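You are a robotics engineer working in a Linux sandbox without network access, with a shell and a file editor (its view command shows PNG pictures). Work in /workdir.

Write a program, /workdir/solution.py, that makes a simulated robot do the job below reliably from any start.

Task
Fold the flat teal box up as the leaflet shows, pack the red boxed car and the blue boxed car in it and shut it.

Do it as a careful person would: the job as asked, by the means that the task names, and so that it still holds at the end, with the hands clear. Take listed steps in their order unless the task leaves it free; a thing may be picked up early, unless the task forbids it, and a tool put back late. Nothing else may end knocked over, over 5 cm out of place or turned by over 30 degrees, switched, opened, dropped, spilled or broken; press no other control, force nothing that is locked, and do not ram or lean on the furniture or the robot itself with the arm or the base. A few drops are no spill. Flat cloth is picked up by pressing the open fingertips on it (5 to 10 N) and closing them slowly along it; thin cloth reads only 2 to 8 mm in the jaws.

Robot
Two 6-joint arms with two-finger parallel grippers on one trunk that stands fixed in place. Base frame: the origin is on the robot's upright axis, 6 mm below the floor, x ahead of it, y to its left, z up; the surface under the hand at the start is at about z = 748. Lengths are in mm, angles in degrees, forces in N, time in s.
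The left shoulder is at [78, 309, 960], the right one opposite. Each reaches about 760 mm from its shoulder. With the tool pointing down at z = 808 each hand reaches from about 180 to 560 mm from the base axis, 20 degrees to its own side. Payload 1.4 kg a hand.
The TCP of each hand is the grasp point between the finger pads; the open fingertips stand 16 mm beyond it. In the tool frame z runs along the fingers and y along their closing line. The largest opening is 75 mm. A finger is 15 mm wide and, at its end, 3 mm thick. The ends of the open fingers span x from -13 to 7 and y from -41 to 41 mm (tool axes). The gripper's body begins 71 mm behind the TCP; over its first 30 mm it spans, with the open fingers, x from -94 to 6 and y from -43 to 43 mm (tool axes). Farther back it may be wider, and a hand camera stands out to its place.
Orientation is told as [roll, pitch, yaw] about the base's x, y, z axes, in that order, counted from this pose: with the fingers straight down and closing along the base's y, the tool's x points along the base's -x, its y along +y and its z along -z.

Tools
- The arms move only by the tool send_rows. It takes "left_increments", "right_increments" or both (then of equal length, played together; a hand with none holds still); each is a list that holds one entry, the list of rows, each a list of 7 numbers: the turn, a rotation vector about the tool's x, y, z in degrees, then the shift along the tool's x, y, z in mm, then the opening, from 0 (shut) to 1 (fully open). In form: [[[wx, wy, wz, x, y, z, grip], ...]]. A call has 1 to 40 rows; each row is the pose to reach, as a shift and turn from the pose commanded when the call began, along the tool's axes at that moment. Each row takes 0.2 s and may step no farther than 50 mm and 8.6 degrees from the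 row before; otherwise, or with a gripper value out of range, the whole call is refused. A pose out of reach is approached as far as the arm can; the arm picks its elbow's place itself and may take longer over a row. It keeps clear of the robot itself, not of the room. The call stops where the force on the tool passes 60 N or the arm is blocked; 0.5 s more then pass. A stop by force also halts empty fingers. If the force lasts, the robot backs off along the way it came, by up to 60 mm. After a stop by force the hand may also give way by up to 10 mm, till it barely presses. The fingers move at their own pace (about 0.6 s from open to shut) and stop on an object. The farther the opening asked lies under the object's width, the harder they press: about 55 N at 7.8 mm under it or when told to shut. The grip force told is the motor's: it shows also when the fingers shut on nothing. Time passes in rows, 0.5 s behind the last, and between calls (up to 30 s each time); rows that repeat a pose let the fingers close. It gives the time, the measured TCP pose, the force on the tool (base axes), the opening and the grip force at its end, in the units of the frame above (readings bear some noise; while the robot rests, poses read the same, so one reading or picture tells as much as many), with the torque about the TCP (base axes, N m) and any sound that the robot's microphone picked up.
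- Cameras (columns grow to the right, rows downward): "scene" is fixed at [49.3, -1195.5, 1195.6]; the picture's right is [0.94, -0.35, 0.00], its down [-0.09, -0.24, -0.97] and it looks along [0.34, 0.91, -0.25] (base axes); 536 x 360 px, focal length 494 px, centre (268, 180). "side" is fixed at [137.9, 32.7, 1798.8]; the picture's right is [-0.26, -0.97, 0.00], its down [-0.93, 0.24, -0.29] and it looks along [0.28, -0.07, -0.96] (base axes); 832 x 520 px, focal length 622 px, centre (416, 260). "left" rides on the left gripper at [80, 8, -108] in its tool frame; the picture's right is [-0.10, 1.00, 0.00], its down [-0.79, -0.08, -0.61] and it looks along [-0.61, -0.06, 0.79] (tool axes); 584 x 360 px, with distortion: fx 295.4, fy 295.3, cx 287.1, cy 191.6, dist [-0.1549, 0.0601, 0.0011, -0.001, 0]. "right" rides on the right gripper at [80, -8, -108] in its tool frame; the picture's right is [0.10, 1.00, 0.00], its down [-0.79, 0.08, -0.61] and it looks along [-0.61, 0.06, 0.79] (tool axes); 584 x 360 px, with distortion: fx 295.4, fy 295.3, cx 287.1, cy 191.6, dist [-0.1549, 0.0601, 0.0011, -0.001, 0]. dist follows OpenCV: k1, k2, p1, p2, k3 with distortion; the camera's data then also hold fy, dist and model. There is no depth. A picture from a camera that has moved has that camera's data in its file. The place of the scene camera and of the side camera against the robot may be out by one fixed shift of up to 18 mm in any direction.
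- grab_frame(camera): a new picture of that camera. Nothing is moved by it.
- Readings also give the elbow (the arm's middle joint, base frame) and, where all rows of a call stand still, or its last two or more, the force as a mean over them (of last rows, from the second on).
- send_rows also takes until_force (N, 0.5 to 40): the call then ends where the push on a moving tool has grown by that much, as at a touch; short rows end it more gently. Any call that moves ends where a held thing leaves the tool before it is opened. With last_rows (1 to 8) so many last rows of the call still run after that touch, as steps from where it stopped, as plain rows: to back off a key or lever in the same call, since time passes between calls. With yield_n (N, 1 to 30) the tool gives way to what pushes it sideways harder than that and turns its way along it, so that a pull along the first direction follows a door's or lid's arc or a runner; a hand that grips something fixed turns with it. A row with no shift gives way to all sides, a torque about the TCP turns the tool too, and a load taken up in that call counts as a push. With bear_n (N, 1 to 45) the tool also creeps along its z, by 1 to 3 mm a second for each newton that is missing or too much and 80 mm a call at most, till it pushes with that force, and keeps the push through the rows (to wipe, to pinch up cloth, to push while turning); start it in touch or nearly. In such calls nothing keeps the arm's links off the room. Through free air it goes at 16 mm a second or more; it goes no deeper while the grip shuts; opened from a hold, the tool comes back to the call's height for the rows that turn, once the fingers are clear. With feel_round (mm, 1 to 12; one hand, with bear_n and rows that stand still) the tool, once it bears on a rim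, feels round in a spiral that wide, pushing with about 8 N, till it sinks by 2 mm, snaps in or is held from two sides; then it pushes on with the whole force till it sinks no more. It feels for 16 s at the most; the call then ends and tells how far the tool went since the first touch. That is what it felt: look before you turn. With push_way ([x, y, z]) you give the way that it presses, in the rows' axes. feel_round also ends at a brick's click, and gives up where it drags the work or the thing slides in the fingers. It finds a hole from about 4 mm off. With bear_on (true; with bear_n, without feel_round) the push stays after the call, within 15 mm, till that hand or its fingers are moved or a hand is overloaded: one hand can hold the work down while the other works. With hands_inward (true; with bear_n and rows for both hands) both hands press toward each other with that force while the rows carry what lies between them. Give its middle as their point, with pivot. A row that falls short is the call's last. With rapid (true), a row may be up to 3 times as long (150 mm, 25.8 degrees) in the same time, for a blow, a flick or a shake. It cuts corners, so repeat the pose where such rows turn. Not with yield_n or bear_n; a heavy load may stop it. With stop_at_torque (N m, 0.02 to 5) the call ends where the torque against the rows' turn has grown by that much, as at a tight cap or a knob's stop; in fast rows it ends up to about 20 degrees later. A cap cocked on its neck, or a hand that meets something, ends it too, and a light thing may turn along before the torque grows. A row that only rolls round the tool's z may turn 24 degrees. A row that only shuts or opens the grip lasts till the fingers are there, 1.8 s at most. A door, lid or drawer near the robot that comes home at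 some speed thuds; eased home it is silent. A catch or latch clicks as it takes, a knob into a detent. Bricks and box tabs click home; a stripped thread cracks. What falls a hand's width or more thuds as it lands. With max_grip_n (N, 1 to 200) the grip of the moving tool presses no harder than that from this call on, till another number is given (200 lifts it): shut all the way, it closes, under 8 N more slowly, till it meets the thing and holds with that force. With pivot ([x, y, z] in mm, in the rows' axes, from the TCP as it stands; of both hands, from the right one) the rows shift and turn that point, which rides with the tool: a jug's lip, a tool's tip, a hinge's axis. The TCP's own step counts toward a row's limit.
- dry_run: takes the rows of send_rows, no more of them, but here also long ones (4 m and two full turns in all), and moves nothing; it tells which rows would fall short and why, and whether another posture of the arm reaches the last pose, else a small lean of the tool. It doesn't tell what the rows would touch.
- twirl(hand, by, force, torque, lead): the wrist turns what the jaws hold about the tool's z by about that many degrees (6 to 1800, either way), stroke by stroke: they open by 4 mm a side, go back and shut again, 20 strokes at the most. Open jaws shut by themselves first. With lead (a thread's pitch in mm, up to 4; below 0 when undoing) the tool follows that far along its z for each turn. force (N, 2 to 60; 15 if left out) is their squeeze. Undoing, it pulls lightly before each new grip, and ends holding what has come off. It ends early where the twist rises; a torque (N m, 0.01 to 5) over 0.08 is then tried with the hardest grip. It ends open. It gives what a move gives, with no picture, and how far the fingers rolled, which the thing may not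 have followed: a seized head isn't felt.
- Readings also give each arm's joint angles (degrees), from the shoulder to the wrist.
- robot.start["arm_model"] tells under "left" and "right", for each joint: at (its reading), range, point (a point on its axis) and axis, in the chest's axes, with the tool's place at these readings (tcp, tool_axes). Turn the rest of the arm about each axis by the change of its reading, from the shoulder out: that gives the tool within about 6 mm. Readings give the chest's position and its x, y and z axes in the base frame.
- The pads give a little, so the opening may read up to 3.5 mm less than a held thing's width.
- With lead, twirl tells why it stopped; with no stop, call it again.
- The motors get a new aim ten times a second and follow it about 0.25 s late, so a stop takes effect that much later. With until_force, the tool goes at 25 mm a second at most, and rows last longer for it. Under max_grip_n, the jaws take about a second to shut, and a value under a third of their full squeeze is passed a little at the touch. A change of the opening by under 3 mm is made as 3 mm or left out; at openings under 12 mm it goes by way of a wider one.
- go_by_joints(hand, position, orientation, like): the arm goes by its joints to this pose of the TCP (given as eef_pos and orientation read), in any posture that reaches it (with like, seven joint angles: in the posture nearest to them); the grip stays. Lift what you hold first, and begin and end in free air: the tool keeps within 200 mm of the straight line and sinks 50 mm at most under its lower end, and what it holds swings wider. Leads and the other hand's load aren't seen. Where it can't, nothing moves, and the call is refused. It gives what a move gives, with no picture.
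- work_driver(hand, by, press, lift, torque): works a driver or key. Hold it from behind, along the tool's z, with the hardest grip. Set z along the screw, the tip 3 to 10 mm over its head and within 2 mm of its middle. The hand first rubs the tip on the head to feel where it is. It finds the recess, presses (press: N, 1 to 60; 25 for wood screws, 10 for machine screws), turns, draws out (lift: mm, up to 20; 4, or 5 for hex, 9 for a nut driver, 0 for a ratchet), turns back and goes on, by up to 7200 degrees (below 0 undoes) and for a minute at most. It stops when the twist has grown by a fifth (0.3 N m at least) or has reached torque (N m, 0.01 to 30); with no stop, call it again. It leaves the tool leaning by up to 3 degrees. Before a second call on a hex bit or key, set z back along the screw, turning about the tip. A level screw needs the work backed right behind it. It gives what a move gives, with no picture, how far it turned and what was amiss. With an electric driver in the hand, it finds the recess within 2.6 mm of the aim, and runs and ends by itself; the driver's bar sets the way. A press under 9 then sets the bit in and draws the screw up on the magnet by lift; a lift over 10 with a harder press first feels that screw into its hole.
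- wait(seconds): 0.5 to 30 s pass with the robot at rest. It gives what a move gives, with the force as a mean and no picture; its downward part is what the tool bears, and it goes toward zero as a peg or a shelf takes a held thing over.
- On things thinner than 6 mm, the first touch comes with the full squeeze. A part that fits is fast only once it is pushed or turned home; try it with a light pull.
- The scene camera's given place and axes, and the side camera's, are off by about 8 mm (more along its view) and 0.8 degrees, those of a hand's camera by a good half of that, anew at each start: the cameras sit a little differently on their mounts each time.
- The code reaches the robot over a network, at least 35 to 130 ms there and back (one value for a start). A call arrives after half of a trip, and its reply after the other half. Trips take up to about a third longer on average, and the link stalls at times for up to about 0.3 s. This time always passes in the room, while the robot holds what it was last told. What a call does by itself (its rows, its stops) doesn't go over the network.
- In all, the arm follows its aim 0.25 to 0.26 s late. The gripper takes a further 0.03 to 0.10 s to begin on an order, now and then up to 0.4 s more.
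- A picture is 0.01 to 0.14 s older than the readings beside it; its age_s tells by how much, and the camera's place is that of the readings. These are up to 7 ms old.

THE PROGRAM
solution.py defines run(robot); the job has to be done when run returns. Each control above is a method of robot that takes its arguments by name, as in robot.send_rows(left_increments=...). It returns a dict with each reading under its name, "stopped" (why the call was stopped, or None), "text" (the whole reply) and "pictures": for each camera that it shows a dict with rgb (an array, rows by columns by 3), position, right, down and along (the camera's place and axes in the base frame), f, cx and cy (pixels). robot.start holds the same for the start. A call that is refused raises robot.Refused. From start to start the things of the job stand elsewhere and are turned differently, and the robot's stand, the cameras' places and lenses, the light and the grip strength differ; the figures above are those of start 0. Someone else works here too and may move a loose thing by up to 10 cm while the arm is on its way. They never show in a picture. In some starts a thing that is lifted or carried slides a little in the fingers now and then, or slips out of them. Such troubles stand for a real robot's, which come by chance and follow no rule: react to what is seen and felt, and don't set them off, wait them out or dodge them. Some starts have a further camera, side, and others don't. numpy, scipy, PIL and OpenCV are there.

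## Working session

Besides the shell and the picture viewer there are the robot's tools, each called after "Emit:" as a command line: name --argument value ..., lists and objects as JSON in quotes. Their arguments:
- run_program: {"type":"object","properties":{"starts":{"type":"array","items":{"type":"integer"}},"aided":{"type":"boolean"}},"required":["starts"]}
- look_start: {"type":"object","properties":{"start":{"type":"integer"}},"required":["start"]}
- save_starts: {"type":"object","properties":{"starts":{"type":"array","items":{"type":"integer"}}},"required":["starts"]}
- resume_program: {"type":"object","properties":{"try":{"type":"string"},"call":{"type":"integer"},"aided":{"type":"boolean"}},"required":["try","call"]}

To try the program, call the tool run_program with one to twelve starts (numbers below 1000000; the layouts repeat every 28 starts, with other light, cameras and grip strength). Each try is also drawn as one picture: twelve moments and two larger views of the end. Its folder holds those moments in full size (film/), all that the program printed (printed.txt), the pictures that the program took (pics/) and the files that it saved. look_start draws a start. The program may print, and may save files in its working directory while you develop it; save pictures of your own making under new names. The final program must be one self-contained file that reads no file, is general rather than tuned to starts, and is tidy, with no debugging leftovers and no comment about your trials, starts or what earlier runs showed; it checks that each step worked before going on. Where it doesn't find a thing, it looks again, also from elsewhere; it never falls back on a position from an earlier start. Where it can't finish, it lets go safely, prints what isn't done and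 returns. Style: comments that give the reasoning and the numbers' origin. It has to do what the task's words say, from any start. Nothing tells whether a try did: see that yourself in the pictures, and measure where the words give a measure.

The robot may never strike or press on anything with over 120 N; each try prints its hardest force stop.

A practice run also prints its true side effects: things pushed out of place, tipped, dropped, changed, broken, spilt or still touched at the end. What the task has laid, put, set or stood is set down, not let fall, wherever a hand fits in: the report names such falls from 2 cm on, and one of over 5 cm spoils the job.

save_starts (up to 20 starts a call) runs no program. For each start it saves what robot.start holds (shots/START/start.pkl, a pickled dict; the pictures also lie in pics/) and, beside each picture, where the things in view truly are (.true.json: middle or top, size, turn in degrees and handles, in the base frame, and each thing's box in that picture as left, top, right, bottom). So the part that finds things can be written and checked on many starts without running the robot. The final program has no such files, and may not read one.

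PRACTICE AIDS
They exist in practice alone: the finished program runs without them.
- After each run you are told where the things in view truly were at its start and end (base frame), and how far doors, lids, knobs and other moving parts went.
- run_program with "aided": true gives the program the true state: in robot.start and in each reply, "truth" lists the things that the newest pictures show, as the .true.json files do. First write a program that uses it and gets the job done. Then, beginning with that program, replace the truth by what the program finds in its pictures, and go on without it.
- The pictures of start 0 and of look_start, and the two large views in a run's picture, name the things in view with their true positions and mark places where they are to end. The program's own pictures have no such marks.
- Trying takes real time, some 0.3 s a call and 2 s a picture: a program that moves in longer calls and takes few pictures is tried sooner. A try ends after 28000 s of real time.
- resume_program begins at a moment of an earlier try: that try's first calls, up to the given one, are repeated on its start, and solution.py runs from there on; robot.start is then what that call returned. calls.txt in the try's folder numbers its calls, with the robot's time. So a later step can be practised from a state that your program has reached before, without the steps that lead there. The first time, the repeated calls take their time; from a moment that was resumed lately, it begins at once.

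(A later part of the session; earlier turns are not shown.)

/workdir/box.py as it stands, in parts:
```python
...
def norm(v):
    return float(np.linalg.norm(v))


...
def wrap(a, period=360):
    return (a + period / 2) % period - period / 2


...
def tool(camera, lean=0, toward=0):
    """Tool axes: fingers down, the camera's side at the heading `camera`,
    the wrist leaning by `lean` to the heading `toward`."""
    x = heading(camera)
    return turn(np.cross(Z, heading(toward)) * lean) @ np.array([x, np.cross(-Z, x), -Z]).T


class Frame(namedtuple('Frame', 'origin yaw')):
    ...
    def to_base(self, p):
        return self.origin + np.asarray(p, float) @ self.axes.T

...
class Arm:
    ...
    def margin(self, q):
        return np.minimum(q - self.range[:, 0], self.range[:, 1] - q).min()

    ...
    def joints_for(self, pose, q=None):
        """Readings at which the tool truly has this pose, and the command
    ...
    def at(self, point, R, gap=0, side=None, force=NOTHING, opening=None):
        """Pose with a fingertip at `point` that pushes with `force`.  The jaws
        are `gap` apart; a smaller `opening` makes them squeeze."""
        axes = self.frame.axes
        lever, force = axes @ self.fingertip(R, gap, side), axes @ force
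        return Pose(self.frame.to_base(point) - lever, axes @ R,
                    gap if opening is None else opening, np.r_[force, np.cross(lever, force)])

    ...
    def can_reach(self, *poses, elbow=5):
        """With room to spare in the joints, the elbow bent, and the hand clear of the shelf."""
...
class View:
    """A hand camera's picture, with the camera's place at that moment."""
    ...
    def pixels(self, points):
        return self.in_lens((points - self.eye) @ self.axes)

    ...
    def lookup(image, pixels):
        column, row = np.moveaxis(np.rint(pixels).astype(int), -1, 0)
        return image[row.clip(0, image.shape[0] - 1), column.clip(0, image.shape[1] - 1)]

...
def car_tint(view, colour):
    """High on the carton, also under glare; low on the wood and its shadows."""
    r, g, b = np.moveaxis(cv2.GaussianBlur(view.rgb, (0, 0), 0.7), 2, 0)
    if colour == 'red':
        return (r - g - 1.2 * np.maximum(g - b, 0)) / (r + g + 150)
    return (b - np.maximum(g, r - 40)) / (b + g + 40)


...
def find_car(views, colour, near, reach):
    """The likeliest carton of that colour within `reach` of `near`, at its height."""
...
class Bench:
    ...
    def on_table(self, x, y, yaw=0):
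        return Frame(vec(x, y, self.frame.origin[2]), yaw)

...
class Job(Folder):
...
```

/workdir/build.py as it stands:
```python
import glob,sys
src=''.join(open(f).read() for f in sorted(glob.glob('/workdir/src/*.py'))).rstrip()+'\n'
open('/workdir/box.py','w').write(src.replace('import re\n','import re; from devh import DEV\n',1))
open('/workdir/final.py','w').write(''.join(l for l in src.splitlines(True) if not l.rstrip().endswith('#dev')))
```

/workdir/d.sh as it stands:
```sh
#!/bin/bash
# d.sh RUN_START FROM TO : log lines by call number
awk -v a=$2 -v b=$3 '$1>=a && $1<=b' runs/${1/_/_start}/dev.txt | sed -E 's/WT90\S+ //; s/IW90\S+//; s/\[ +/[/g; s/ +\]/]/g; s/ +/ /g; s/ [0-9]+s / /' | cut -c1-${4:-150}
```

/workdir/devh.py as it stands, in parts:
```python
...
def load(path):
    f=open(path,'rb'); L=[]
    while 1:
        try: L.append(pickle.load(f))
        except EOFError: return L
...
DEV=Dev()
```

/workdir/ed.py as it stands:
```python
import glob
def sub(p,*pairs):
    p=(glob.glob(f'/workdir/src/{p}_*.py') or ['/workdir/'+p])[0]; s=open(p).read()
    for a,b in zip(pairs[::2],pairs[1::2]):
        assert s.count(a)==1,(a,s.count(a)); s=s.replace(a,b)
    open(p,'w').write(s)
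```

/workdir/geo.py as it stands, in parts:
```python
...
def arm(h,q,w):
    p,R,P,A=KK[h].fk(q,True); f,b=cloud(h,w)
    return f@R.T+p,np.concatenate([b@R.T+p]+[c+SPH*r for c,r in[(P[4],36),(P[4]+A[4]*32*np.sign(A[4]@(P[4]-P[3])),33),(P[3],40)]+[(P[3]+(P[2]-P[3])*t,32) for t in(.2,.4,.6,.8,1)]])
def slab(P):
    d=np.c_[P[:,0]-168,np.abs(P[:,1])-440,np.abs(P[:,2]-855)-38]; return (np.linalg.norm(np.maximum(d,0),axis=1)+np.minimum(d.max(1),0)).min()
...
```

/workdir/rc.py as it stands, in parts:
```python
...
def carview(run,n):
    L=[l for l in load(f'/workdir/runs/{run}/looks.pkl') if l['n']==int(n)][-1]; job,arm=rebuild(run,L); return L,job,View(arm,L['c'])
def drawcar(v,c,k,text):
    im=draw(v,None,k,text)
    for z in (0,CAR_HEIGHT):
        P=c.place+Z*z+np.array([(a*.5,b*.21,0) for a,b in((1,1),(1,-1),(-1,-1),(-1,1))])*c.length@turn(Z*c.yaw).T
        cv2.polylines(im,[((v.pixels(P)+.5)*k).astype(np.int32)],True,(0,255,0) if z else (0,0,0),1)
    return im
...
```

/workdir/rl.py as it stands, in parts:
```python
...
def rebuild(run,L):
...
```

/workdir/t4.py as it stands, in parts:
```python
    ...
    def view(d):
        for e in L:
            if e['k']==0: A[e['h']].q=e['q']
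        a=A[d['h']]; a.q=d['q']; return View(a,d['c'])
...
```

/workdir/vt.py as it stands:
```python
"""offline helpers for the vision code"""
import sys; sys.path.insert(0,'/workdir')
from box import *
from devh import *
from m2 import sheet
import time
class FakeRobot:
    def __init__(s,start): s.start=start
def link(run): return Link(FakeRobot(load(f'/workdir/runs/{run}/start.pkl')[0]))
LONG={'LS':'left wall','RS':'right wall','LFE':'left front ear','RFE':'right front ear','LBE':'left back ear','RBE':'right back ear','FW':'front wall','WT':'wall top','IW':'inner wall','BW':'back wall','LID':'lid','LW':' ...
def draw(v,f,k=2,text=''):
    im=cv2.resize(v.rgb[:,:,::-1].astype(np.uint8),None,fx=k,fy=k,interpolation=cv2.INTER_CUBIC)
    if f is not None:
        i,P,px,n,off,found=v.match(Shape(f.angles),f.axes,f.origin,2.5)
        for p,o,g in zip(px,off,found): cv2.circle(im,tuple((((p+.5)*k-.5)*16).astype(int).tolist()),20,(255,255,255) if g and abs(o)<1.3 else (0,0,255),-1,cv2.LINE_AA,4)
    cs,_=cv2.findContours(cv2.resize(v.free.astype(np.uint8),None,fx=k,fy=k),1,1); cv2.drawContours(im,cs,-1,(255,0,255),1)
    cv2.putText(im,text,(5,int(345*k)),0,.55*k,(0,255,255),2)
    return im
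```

```bash
cd /workdir && grep -h " X " runs/076_start5/dev.txt runs/077_start5/dev.txt | cut -d' ' -f4- | cut -c1-230; ./d.sh 073_5 228 285 110 | grep -E "shut|broken|top|over|open" | head -16
```

```text
-2.7 20 0 | t-3.9 w65 g15 F-8,-0,42 A0.2 | t0.4 w64 g16 F1,-1,41 A8.5 [0. 0.]
-2.7 20 0.16 | t-4.1 w66 g16 F3,0,39 A0.9 | t-0.1 w66 g16 F12,-1,36 A9.8 [0. 0.]
-2.7 27 0 | t-3.5 w60 g14 F3,-0,40 A1.5 | t1.1 w59 g12 F-5,0,40 A10.0 [ 0. -1.]
-2.7 27 0.16 | t-3.7 w60 g16 F9,-1,39 A1.7 | t0.6 w60 g14 F-1,1,35 A10.7 [0. 0.]
-1 20 0 | t-2.7 w66 g14 F-8,0,40 A1.0 | t0.6 w64 g14 F1,0,39 A7.5 [0. 0.]
-1 20 0.16 | t-3.2 w69 g16 F2,-1,40 A2.3 | t-0.8 w69 g16 F10,-1,35 A8.4 [0. 0.]
-1 27 0 | t-1.7 w60 g14 F-1,0,38 A3.3 | t0.7 w59 g13 F2,-0,40 A7.8 [0. 0.]
-1 27 0.16 | t-2.1 w60 g16 F-1,1,38 A3.3 | t0.3 w59 g14 F9,-0,36 A8.5 [0. 0.]
-5 20 0 | t-4.3 w58 g7 F-1,0,39 A0.8 | t2.1 w57 g0 F5,-2,37 A0.8 | t4.7 w56 g0 F-7,1,39 A0.8 | t7.3 w56 g0 F-7,-1,39 A0.8 [0. 0.]
-5 20 0.16 | t-4.5 w58 g8 F-6,-0,40 A0.8 | t1.1 w56 g0 F8,-1,35 A0.8 | t3.8 w56 g0 F10,-0,32 A0.8 | t6.6 w56 g0 F8,-1,30 A0.8 [0. 0.]
-5 27 0 | t-4.2 w59 g6 F-5,0,39 A0.8 | t2.1 w57 g0 F3,-1,39 A0.8 | t5.2 w57 g0 F3,-1,39 A0.8 | t7.4 w57 g0 F3,-1,38 A0.8 [0. 0.]
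-5 27 0.16 | t-4.4 w59 g7 F-0,-1,40 A0.8 | t1.1 w57 g0 F9,-2,35 A0.8 | t4.1 w57 g0 F8,-2,32 A0.8 | t6.7 w56 g0 F9,-2,30 A0.8 [0. 0.]
-2.7 20 0.16 | t-4.1 w65 g15 F6,-1,41 A0.1 | t-0.3 w65 g16 F15,-3,37 A8.6 | t2.7 w64 g15 F11,-4,35 A13.4 | t4.7 w55 g0 F8,-1,32 A0.1 | t8.7 w55 g0 F7,-1,29 A0.1 [0. 0.]
-2.7 27 0.16 | t-3.4 w60 g18 F4,1,40 A1.7 | t0.3 w59 g14 F8,-1,37 A9.4 | t3.4 w59 g12 F10,-1,34 A13.7 | t6.1 w56 g0 F12,-1,32 A0.1 | t10.1 w55 g0 F8,-0,27 A0.1 [0. 0.]
-2.7 20 0 | t-3.8 w65 g15 F1,-1,40 A0.2 | t1.1 w62 g15 F-4,-0,43 A9.3 | t3.5 w57 g0 F8,-1,42 A0.5 | t6.2 w56 g0 F3,0,40 A0.5 | t9.9 w56 g0 F2,-1,37 A0.5 [0. 0.]
-2.7 27 0 | t-3.2 w60 g14 F-1,-0,38 A2.1 | t1.1 w60 g12 F4,-1,38 A9.9 | t3.9 w57 g0 F2,-1,39 A0.4 | t6.6 w57 g0 F4,-2,39 A0.4 | t10.3 w56 g0 F-3,-1,38 A0.4 [0. 0.]
-2.7 20 0.08 | t-4.0 w64 g15 F-7,2,41 A0.4 | t0.4 w63 g17 F11,-1,39 A9.2 | t3.4 w61 g15 F11,-1,40 A14.9 | t5.9 w59 g13 F8,-0,35 A19.6 [-1.  0.]
-3.5 27 0.3 | t-4.7 w58 g9 F2,1,38 A6.3 | t-0.1 w58 g6 F13,-3,28 A15.4 | t3.0 w57 g4 F3,0,26 A20.8 [0. 0.]
235 shut [190. -52.3 -7.6] 63.4 g12 <378 56 744 -76 0> 
236 broken [188.9 -45.8 -3.1] 55.1 g5 RW41
237 top 61 61 [188.9 -48.4 -2.6] 49.5 g0 RW55
238 open [189.9 -37.3 51.6] 66.0 g0 RW25
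243 shut [188.6 -49.6 -4.8] 59.1 g10 <378 56 745 -76 0> 
244 broken [189. -45.6 -1.8] 45.9 g0 RW74
245 top 105 43 [188.7 -46.4 -2.5] 31.7 g0 RW103
246 over 10 [188.8 -50.6 -2.6] 10.2 g20 RW147
247 open [189.8 -34.3 49.7] 57.8 g0 RW77
252 shut [188.6 -37.5 -3.2] 41.2 g1 RW81
253 broken [187.9 -35.5 -2.4] 37.3 g0 RW107
254 top 102 48 [187.5 -33.8 -2.4] 37.0 g0 RW111
255 over 11 [187.5 -34.7 -3.] 7.3 g0 RW172
256 open [191.4 -31. 50.6] 58.4 g0 RW90
266 shut [185.6 32.2 -11.9] 65.3 g16 <333 59 745 -65 1> BW-2
267 broken [185.2 30.8 -6.6] 55.4 g0 
```

```bash
cd /workdir && cat > t21.py <<'E'
import geo,pickle,numpy as np,itertools,json,glob
from box import *
from devh import *
DEV.dry=True
class Rb: start=pickle.load(open('shots/6/start.pkl','rb')); Refused=Exception
job=Job(Rb); L,A=job.arms
for y in (-40,-120,-200,-260,-330):
  for x in (175,195,215):
    res=[]
    for cam,lean,tw in itertools.product((180,210,240,270,300,330),(25,35,45),(-30,0,30)):
        R=tool(cam,lean,tw); p=A.at((x,y,768),R)
        try: q=A.joints_for(p)[0]
        except Trouble: continue
        if A.margin(q)>6: res.append((round(geo.slab(np.concatenate(geo.arm('right',q,0)))),cam,lean,tw,round(A.margin(q)),int(A.can_reach(p))))
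    print(x,y,sorted(res)[::-1][:4])
P=[]
for f in sorted(glob.glob('shots/*/pics/*scene*.true.json')):
    j=json.load(open(f)); j=j if isinstance(j,list) else j.get('things',j)
    P+=[(int(f.split('/')[1]),*np.round(t['centre'][:2]).astype(int).tolist()) for t in j if t['name']=='boxed car']
print(sorted(P,key=lambda p:p[1]))
E
python t21.py; ls runs/073_start2 runs/073_start7; cat runs/073_start2/printed.txt | head
```

```text
175 -40 [(34, 180, 45, 0, 20, 0), (29, 210, 45, 0, 19, 0), (28, 270, 45, 0, 18, 0), (27, 240, 45, 0, 18, 0)]
195 -40 [(48, 180, 45, 0, 16, 1), (46, 270, 45, 0, 15, 1), (45, 240, 45, 0, 14, 1), (45, 210, 45, 0, 15, 1)]
215 -40 [(64, 270, 45, 0, 11, 1), (62, 240, 45, 0, 10, 1), (62, 180, 45, 0, 12, 1), (61, 210, 45, 0, 10, 1)]
175 -120 [(34, 180, 45, 0, 25, 0), (29, 210, 45, 0, 24, 0), (28, 270, 45, 0, 24, 0), (27, 240, 45, 0, 24, 0)]
195 -120 [(48, 180, 45, 0, 22, 1), (46, 270, 45, 0, 20, 1), (45, 240, 45, 0, 20, 1), (45, 210, 45, 0, 21, 1)]
215 -120 [(64, 270, 45, 0, 17, 1), (62, 240, 45, 0, 17, 1), (62, 180, 45, 0, 18, 1), (61, 210, 45, 0, 17, 1)]
175 -200 [(34, 180, 45, 0, 28, 0), (29, 210, 45, 0, 28, 0), (28, 270, 45, 0, 27, 0), (27, 240, 45, 0, 27, 0)]
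195 -200 [(48, 180, 45, 0, 25, 1), (46, 270, 45, 0, 24, 1), (45, 240, 45, 0, 24, 1), (45, 210, 45, 0, 24, 1)]
215 -200 [(64, 270, 45, 0, 20, 1), (62, 240, 45, 0, 20, 1), (62, 180, 45, 0, 21, 1), (61, 210, 45, 0, 21, 1)]
175 -260 [(34, 180, 45, 0, 29, 0), (29, 210, 45, 0, 29, 0), (28, 270, 45, 0, 28, 0), (27, 240, 45, 0, 29, 0)]
195 -260 [(48, 180, 45, 0, 26, 1), (46, 270, 45, 0, 25, 1), (45, 240, 45, 0, 25, 1), (45, 210, 45, 0, 26, 1)]
215 -260 [(64, 270, 45, 0, 22, 1), (62, 240, 45, 0, 22, 1), (62, 180, 45, 0, 22, 1), (61, 210, 45, 0, 22, 1)]
175 -330 [(34, 180, 45, 0, 29, 0), (29, 210, 45, 0, 29, 0), (28, 270, 45, 0, 29, 0), (27, 240, 45, 0, 29, 0)]
195 -330 [(48, 180, 45, 0, 26, 1), (46, 270, 45, 0, 26, 1), (45, 240, 45, 0, 26, 1), (45, 210, 45, 0, 26, 1)]
215 -330 [(64, 270, 45, 0, 23, 1), (62, 240, 45, 0, 23, 1), (62, 180, 45, 0, 22, 1), (61, 210, 45, 0, 23, 1)]
[(22, 258, -304), (17, 265, -247), (22, 271, 186), (2, 282, -123), (4, 287, 291), (18, 300, 221), (25, 300, 368), (15, 302, 301), (6, 303, -311), (7, 303, -206), (14, 311, -27), (19, 313, -111), (1, 324, 232), (24, 331, 243), (16, 332, -304), (21, 333, 281), (3, 335, -150), (13, 343, -238), (24, 345, -285), (18, 359, -219), (23, 359, 291), (25, 362, -146), (27, 365, -216), (10, 372, 260), (2, 374, 375), (8, 377, 239), (9, 377, -180), (23, 378, -188), (6, 379, 178), (3, 386, 266), (0, 387, 179), (5, 394, -236), (7, 394, 193), (12, 397, -258), (13, 397, 241), (10, 398, -154), (17, 398, 164), (19, 415, 380), (4, 424, -173), (20, 426, -188), (12, 435, 141), (9, 446, 237), (5, 456, 181), (26, 457, 216), (20, 461, 234), (26, 463, -257), (27, 465, 217), (16, 474, 129), (15, 479, -92), (1, 481, -252), (0, 489, -230), (14, 502, 323), (8, 518, -223), (11, 522, 270), (11, 559, -209), (21, 581, -139)]
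runs/073_start2:
calls.txt
dev.txt
film
film.png
log.pkl
looks.pkl
pics
printed.txt
solution.py
start.pkl
state_1.pkl

runs/073_start7:
calls.txt
dev.txt
film
film.png
log.pkl
looks.pkl
pics
printed.txt
solution.py
start.pkl
state_1.pkl
state_10.pkl
state_2.pkl
state_3.pkl
state_4.pkl
state_5.pkl
state_6.pkl
state_7.pkl
state_8.pkl
state_9.pkl
FAILED 1
```

```bash
cd /workdir && cat rc.py t19.py; grep -E "car |TROUBLE" runs/073_start4/dev.txt | cut -c1-110 | head -24
```

```text
"""replay car looks: rc.py run:n ... -> v/rc.png"""
from rl import *
def carview(run,n):
    L=[l for l in load(f'/workdir/runs/{run}/looks.pkl') if l['n']==int(n)][-1]; job,arm=rebuild(run,L); return L,job,View(arm,L['c'])
def drawcar(v,c,k,text):
    im=draw(v,None,k,text)
    for z in (0,CAR_HEIGHT):
        P=c.place+Z*z+np.array([(a*.5,b*.21,0) for a,b in((1,1),(1,-1),(-1,-1),(-1,1))])*c.length@turn(Z*c.yaw).T
        cv2.polylines(im,[((v.pixels(P)+.5)*k).astype(np.int32)],True,(0,255,0) if z else (0,0,0),1)
    return im
if __name__=='__main__':
    ims=[]
    for a in sys.argv[1:]:
        run,n=a.split(':'); L,job,v=carview(run.replace('_','_start'),n); c=Car(*L['car']) if 'car' in L else Car(NOTHING,0,0,0); ims.append(drawcar(v,c,1.1,f'{a} {c.score:.2f}'))
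    ims+=[ims[0]*0]*(len(ims)%2)
    cv2.imwrite('/workdir/v/rc.png',np.vstack([np.hstack(ims[i:i+2]) for i in range(0,len(ims),2)]))
from rl import *
from multiprocessing import Pool
import glob,os
def one(run):
    Ls=load(f'/workdir/runs/{run}/looks.pkl'); out=[]
    if not os.path.exists(f'/workdir/runs/{run}/state_1.pkl'): return ''
    j1=pickle.load(open(f'/workdir/runs/{run}/state_1.pkl','rb'))[0]
    res={'red':[],'blue':[]}
    for L in Ls:
        if not (L['tag']=='survey' or run=='073_start4' and L['n'] in (66,68,70,77,79,81)): continue
        job,arm=rebuild(run,L)
        for a,b in zip(job.arms,j1.arms): a.errors=b.errors
        v=View(arm,L['c'])
        for colour,s in (('red',1),('blue',-1)):
            c=find_car([v],colour,j1.on_table(400,180*s).origin,280); e=norm(c.place-j1.cars[colour].place)+abs(wrap(c.yaw-j1.cars[colour].yaw,180))/2
            res[colour].append(f"{c.score*100:.0f}{'' if e<16 or c.score==0 else 'x'}")
    return run+' '+' | '.join(' '.join(r) for r in res.values())
if __name__=='__main__':
    runs={os.path.basename(r).split('_')[1]:os.path.basename(r) for r in sorted(glob.glob('/workdir/runs/06[1-6]*')+glob.glob('/workdir/runs/073*')) if os.path.exists(r+'/state_1.pkl')}
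    print(*Pool(2).map(one,runs.values()),sep='\n')
19 25s car red [271.  291.5 736.6] 178 score 0.31 err [ -4.8   2.5 -11.6]
19 25s car blue [ 408.5 -176.5  736.6] 102 score 0.49 err [3.3 0.6 1.4]
21 37s car blue [ 407.  -174.5  736.6] 102 score 0.95 err [1.8 2.6 1.4]
66 126s car red [400.  180.  736.6] 0 score 0.00 err [ 124.2 -109.    -9.1]
68 129s car red [272.  289.5 736.6] 12 score 0.45 err [-3.8  0.5  3.4]
70 131s car red [293.  317.  736.6] 105 score 0.33 err [ 17.2  28.  -84.1]
72 134s car red [293.  317.  736.6] 105 score 0.33 err [ 17.2  28.  -84.1]
74 136s car red [293.  317.  736.6] 105 score 0.33 err [ 17.2  28.  -84.1]
77 141s car red [ 471.5 -416.   736.6] 132 score 0.13 err [ 221.5 -163.4   43.4]
79 144s car red [ 241.  -221.5  736.6] 5 score 0.19 err [ -9.   31.1 -84.1]
81 147s car red [ 238.  -286.5  736.6] 8 score 0.17 err [-12.  -33.9 -81.6]
83 150s car red [ 238.  -286.5  736.6] 8 score 0.17 err [-12.  -33.9 -81.6]
85 152s car red [ 238.  -286.5  736.6] 8 score 0.17 err [-12.  -33.9 -81.6]
86 156s TROUBLE the red car is not in sight lay_out:1661 put_aside:1210 seek_car:1002  
99 169s car red [400.  180.  736.6] 0 score 0.00 err [ 124.2 -109.    -9.1]
101 173s car red [274.  286.  736.6] 22 score 0.30 err [-1.8 -3.  13.4]
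103 175s car red [238.  310.  736.6] 102 score 0.33 err [-37.8  21.  -86.6]
105 178s car red [238.  310.  736.6] 102 score 0.33 err [-37.8  21.  -86.6]
107 180s car red [238.  310.  736.6] 102 score 0.33 err [-37.8  21.  -86.6]
110 185s car red [ 470.5 -410.   736.6] 125 score 0.10 err [ 220.5 -157.4   35.9]
112 188s car red [ 241.  -221.5  736.6] 5 score 0.19 err [ -9.   31.1 -84.1]
114 191s car red [ 239.5 -286.5  736.6] 8 score 0.18 err [-10.5 -33.9 -81.6]
116 194s car red [ 239.5 -286.5  736.6] 8 score 0.18 err [-10.5 -33.9 -81.6]
118 196s car red [ 239.5 -286.5  736.6] 8 score 0.18 err [-10.5 -33.9 -81.6]
```

```bash
cd /workdir && cat > t22.py <<'E'
from rc import *
ims=[]
for a in sys.argv[1:]:
    run,n=a.split(':'); L,job,v=carview(run.replace('_','_start'),n); c=Car(*L['car'])
    t=car_tint(v,L['colour']); ims.append(np.hstack([drawcar(v,c,1,f'{a} {c.score:.2f}'),cv2.applyColorMap(np.clip((t+.2)*500,0,255).astype(np.uint8),cv2.COLORMAP_TURBO)[:drawcar(v,c,1,'').shape[0]]]))
cv2.imwrite('v/rc.png',np.vstack(ims))
E
python t22.py 073_4:68 073_4:70 073_4:103
```

```text
(no output)
```

View /workdir/v/rc.png

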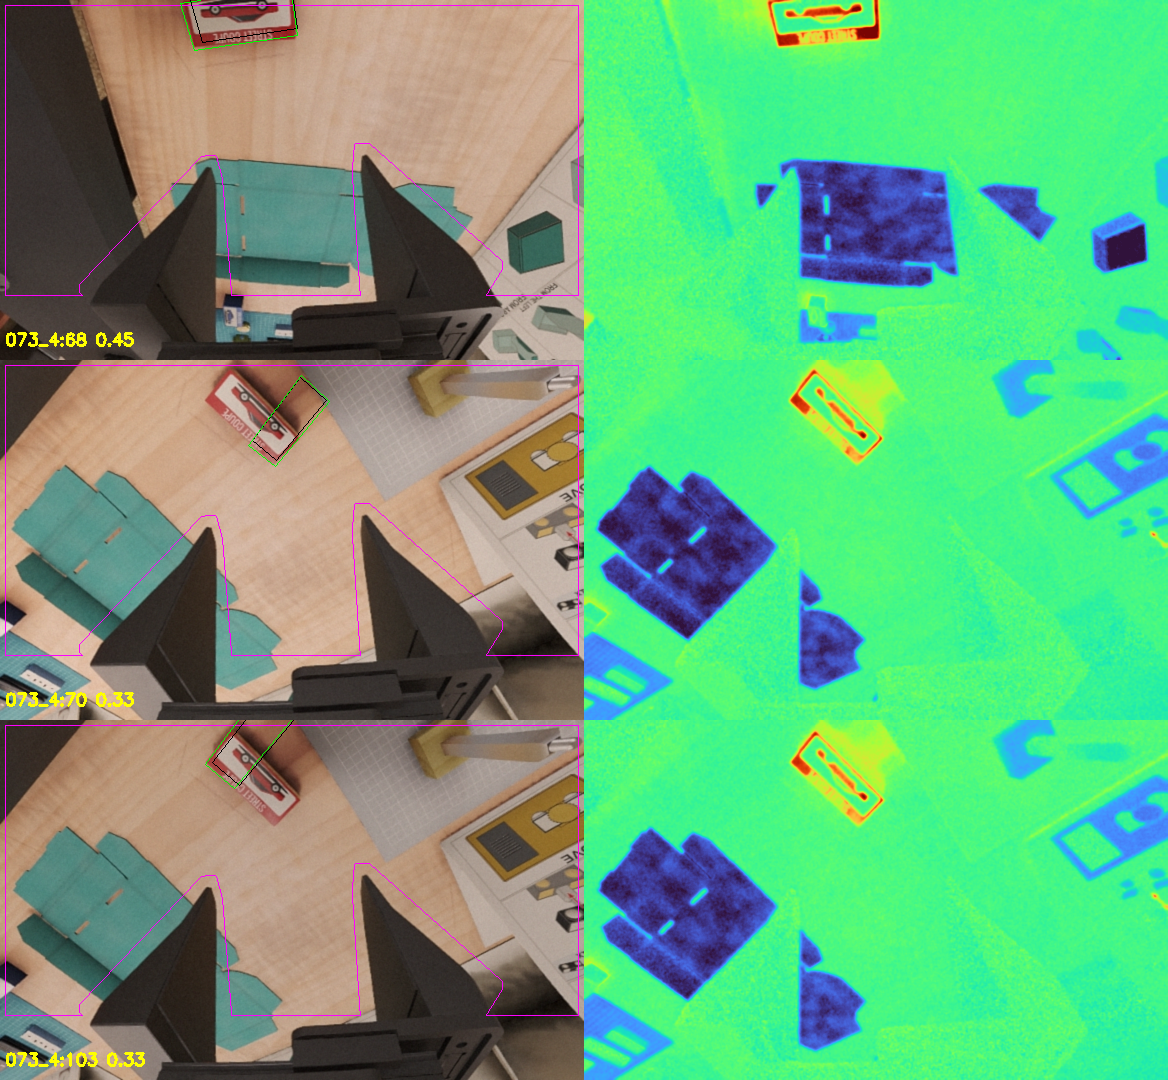

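```bash
cd /workdir && cat > t23.py <<'E'
from rl import *
import box
from multiprocessing import Pool
import glob,os
def one(run):
    Ls=load(f'/workdir/runs/{run}/looks.pkl')
    j1,_,_,off=pickle.load(open(f'/workdir/runs/{run}/state_1.pkl','rb'))
    def err(c,cars):
        t=min(cars,key=lambda t:norm(t['centre']-c.place)); return f"{c.score*100:.0f}/{norm((c.place-off.to_base(t['centre']))[:2]):.0f},{abs(wrap(c.yaw-t['yaw']-off.yaw,180)):.0f}"
    views=[];cars=[];out=[]
    for L in Ls:
        if L['tag'] not in('survey','car'): continue
        job,arm=rebuild(run,L)
        for a,b in zip(job.arms,j1.arms): a.errors=b.errors
        v=View(arm,L['c'])
        if L['tag']=='survey': views.append(v); cars+=L['cars']
        elif L['cars'] and (L['car'][3]>.5 or L['n'] in(70,103)): out.append(L['colour'][0]+err(find_car([v],L['colour'],L['car'][0]+(7,3,0),110),L['cars']))
    s=[err(find_car(views,c,j1.on_table(400,180*s).origin,280),cars) for c,s in (('red',1),('blue',-1))]
    return run[9:]+' '+' '.join(s)+' | '+' '.join(out)
if __name__=='__main__':
    runs={os.path.basename(r).split('_')[1]:os.path.basename(r) for r in sorted(glob.glob('/workdir/runs/06[1-6]*')+glob.glob('/workdir/runs/073*')) if os.path.exists(r+'/state_1.pkl')}
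    if sys.argv[1:]: runs={r:os.path.basename(r) for a in sys.argv[1:] for r in sorted(glob.glob(f'/workdir/runs/{a}*'))}
    print(*Pool(2).map(one,runs.values()),sep='\n')
E
time python t23.py; python - <<'E'
from ed import sub
sub('f','''        pixels = view.pixels(np.hstack([outline - margin * out, outline + 1.5 * margin * out, top]))
        inside, outside, ends, panel = np.split(
            map_coordinates(tint, np.moveaxis(pixels, -1, 0)[::-1], order=1), [24, 48, 50], axis=1)
        free = view.lookup(view.free, pixels)
        sides = (np.tanh((inside - outside) / 0.1) * free[:, :24]).reshape(-1, 4, 6).mean(2)
        # The top has a white panel between coloured ends.
        printed = (np.tanh((ends - panel) / 0.1) * free[:, 50:]).mean(1)
''','''        pixels = view.pixels(np.hstack([outline + k * margin * out for k in (-1.2, -0.7, -0.2, 1.3)] + [top]))
        *inside, outside, ends, panel = np.split(
            map_coordinates(tint, np.moveaxis(pixels, -1, 0)[::-1], order=1), [24, 48, 72, 96, 98], axis=1)
        free = view.lookup(view.free, pixels)
        # The top has a white panel in a thin coloured border, which one of the inner probes meets.
        sides = (np.tanh((np.max(inside, axis=0) - outside) / 0.1) * free[:, :24]).reshape(-1, 4, 6).mean(2)
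        printed = (np.tanh((ends - panel) / 0.1) * free[:, 98:]).mean(1)
''')
E
python build.py; python t23.py
```

```text
0 8/304,37 12/269,32 | r78/1,0 b92/1,1
14 9/8,16 11/249,27 | r89/3,1 b79/3,1
15 9/28,81 11/221,84 | b90/2,2 r80/2,2 r87/3,1
6 12/6,1 16/137,43 | r88/2,1 b73/2,2 b68/6,0
101 11/293,19 11/165,46 | r89/1,2 b94/0,1
102 9/194,26 13/198,66 | r89/0,1 b58/3,1
1 10/322,80 18/187,23 | r85/1,0 b91/1,0 r89/2,0 r89/1,0 b86/1,0 b89/3,1
2 12/28,15 15/5,18 | 
3 14/10,1 12/51,71 | b96/1,1 r94/2,2 r87/1,0 r87/1,1 b96/0,0 b89/5,1
4 9/284,79 9/153,24 | b95/3,1 r31/19,21 r30/19,23
5 11/179,18 9/8,2 | b90/4,0
7 10/52,57 10/187,24 | r99/2,0 b94/1,1 r81/3,3 r97/3,1 r90/1,1 b99/1,0 b51/4,8
8 11/287,30 13/214,27 | b95/3,0 r80/2,0 r95/5,0 r90/3,1 b82/3,1 b93/3,2
9 11/165,25 19/118,76 | r84/2,0 b96/3,1 r86/11,0 r88/2,2 b97/1,1 b96/1,1 b96/1,1
0 11/298,49 11/269,32 | r89/1,0 b94/1,1
14 10/8,16 12/6,4 | r89/3,2 b84/3,2
15 13/274,86 13/372,21 | b94/1,1 r86/2,2 r91/3,1
6 13/6,1 13/140,18 | r91/2,1 b76/2,2 b72/5,2
101 12/294,19 21/221,42 | r91/1,2 b95/0,1
102 11/197,21 17/187,76 | r89/0,1 b68/3,1
1 12/298,45 19/188,25 | r85/2,0 b92/1,0 r91/2,0 r91/1,0 b87/1,0 b92/3,1
2 13/28,15 16/5,18 | 
3 15/10,1 15/77,86 | b97/1,1 r97/2,2 r95/0,0 r88/1,2 b96/0,0 b94/4,1
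4 10/256,4 9/161,26 | b96/3,1 r72/6,1 r69/6,1
5 12/179,18 11/12,3 | b91/4,0
7 11/52,57 19/193,35 | r99/2,0 b96/1,1 r84/3,1 r98/3,1 r91/1,1 b99/1,0 b54/3,8
8 12/287,30 21/272,50 | b96/3,0 r81/2,0 r95/5,0 r94/3,1 b86/3,1 b92/3,1
9 13/165,25 21/118,76 | r88/2,0 b97/3,1 r89/10,0 r89/2,1 b97/1,1 b97/1,1 b97/1,1
real	0m45.579s
user	1m13.213s
sys	0m3.683s
```

```bash
cd /workdir && sed -i "s/        v=View(arm,L\['c'\])/        arm.q=L['q']; v=View(arm,L['c'])/" t23.py && python t23.py | cut -d'|' -f1 | tr '\n' ';'; python t22.py 073_7:$(grep "car blue" runs/073_start7/dev.txt | tail -1 | cut -d' ' -f1)
```

```text
0 63/2,0 56/2,1 ;14 50/5,2 59/1,2 ;15 61/2,2 77/2,2 ;6 75/2,1 32/16,3 ;101 68/1,1 59/1,4 ;102 62/0,4 30/3,6 ;1 62/1,2 52/2,2 ;2 54/4,2 61/1,2 ;3 62/3,1 63/2,1 ;4 48/6,4 50/3,1 ;5 58/4,1 49/0,2 ;7 67/3,3 65/2,1 ;8 72/2,0 50/2,0 ;9 63/2,0 71/3,1 ;
```

View /workdir/v/rc.png

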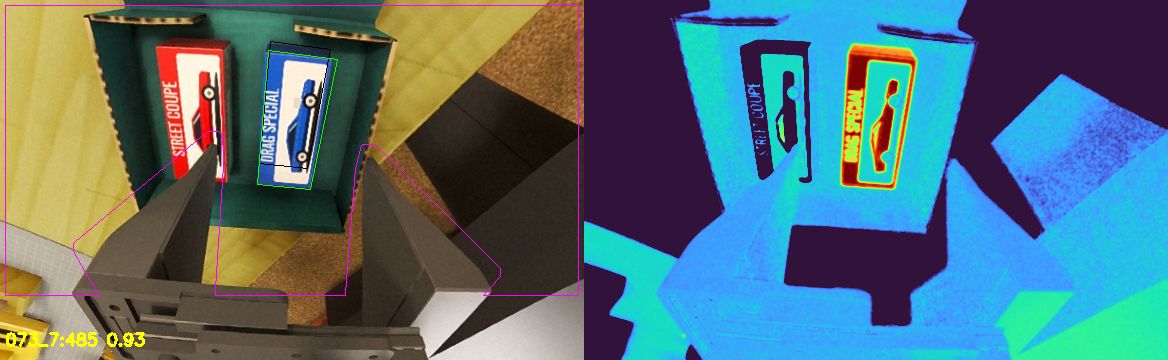

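```bash
cd /workdir && sed -i "s/        v=View(arm,L\['c'\])/        arm.q=L['q']; v=View(arm,L['c'])/" t19.py && time python t19.py | cut -c10-
```

```text
0 60 24x 27x 79 50 16x 53 80 | 32 23 18 69 64 77 0 40
14 61 15x 0 53 31 14x 18x 44 | 55 62 35 36 68 77 50 47
15 29x 0 0 14x 11x 67 50 29x | 28 56 38x 39 41x 74 93 67
6 82 26x 15x 96 63 28 61 90 | 7x 32 24x 23x 40x 0 0 0
101 70 34 24x 87 68 8x 61 82 | 25x 49 30 28x 34x 0 24x 6x
102 0 0 0 38 29x 59 39 31x | 25x 30x 33x 48x 57x 12x 6x 51x
1 28 0 0 44x 34 54 60 56 | 32 25x 30 48 71 63 0 71
2 44 0 0 0 51 7x 48 60 | 25x 71 32 29x 80 29 89 32x
3 82 0 0 57 53 18x 52 75 | 45 52 55 81 81 31x 68 19x
4 18x 0 0 11x 27x 29x 47 21x 0 40x 72 0 6x 27x | 31 13x 23 47 70 63 31x 67 0 6x 14x 20x 50x 78x
5 62 54 0 58 55 21x 52 73 | 35 12x 33 62 70 0 0 60
7 52 20x 28x 95 62 29x 66 87 | 30x 58 41 33 55 0 18x 41
8 71 18x 16x 52 61 28 64 84 | 38 34x 30x 55 63 74 0 72
9 73 81 0 43 45 0 53 63 | 44 32x 55 81 82 43 60 94
real	0m22.419s
user	0m35.866s
sys	0m2.571s
```

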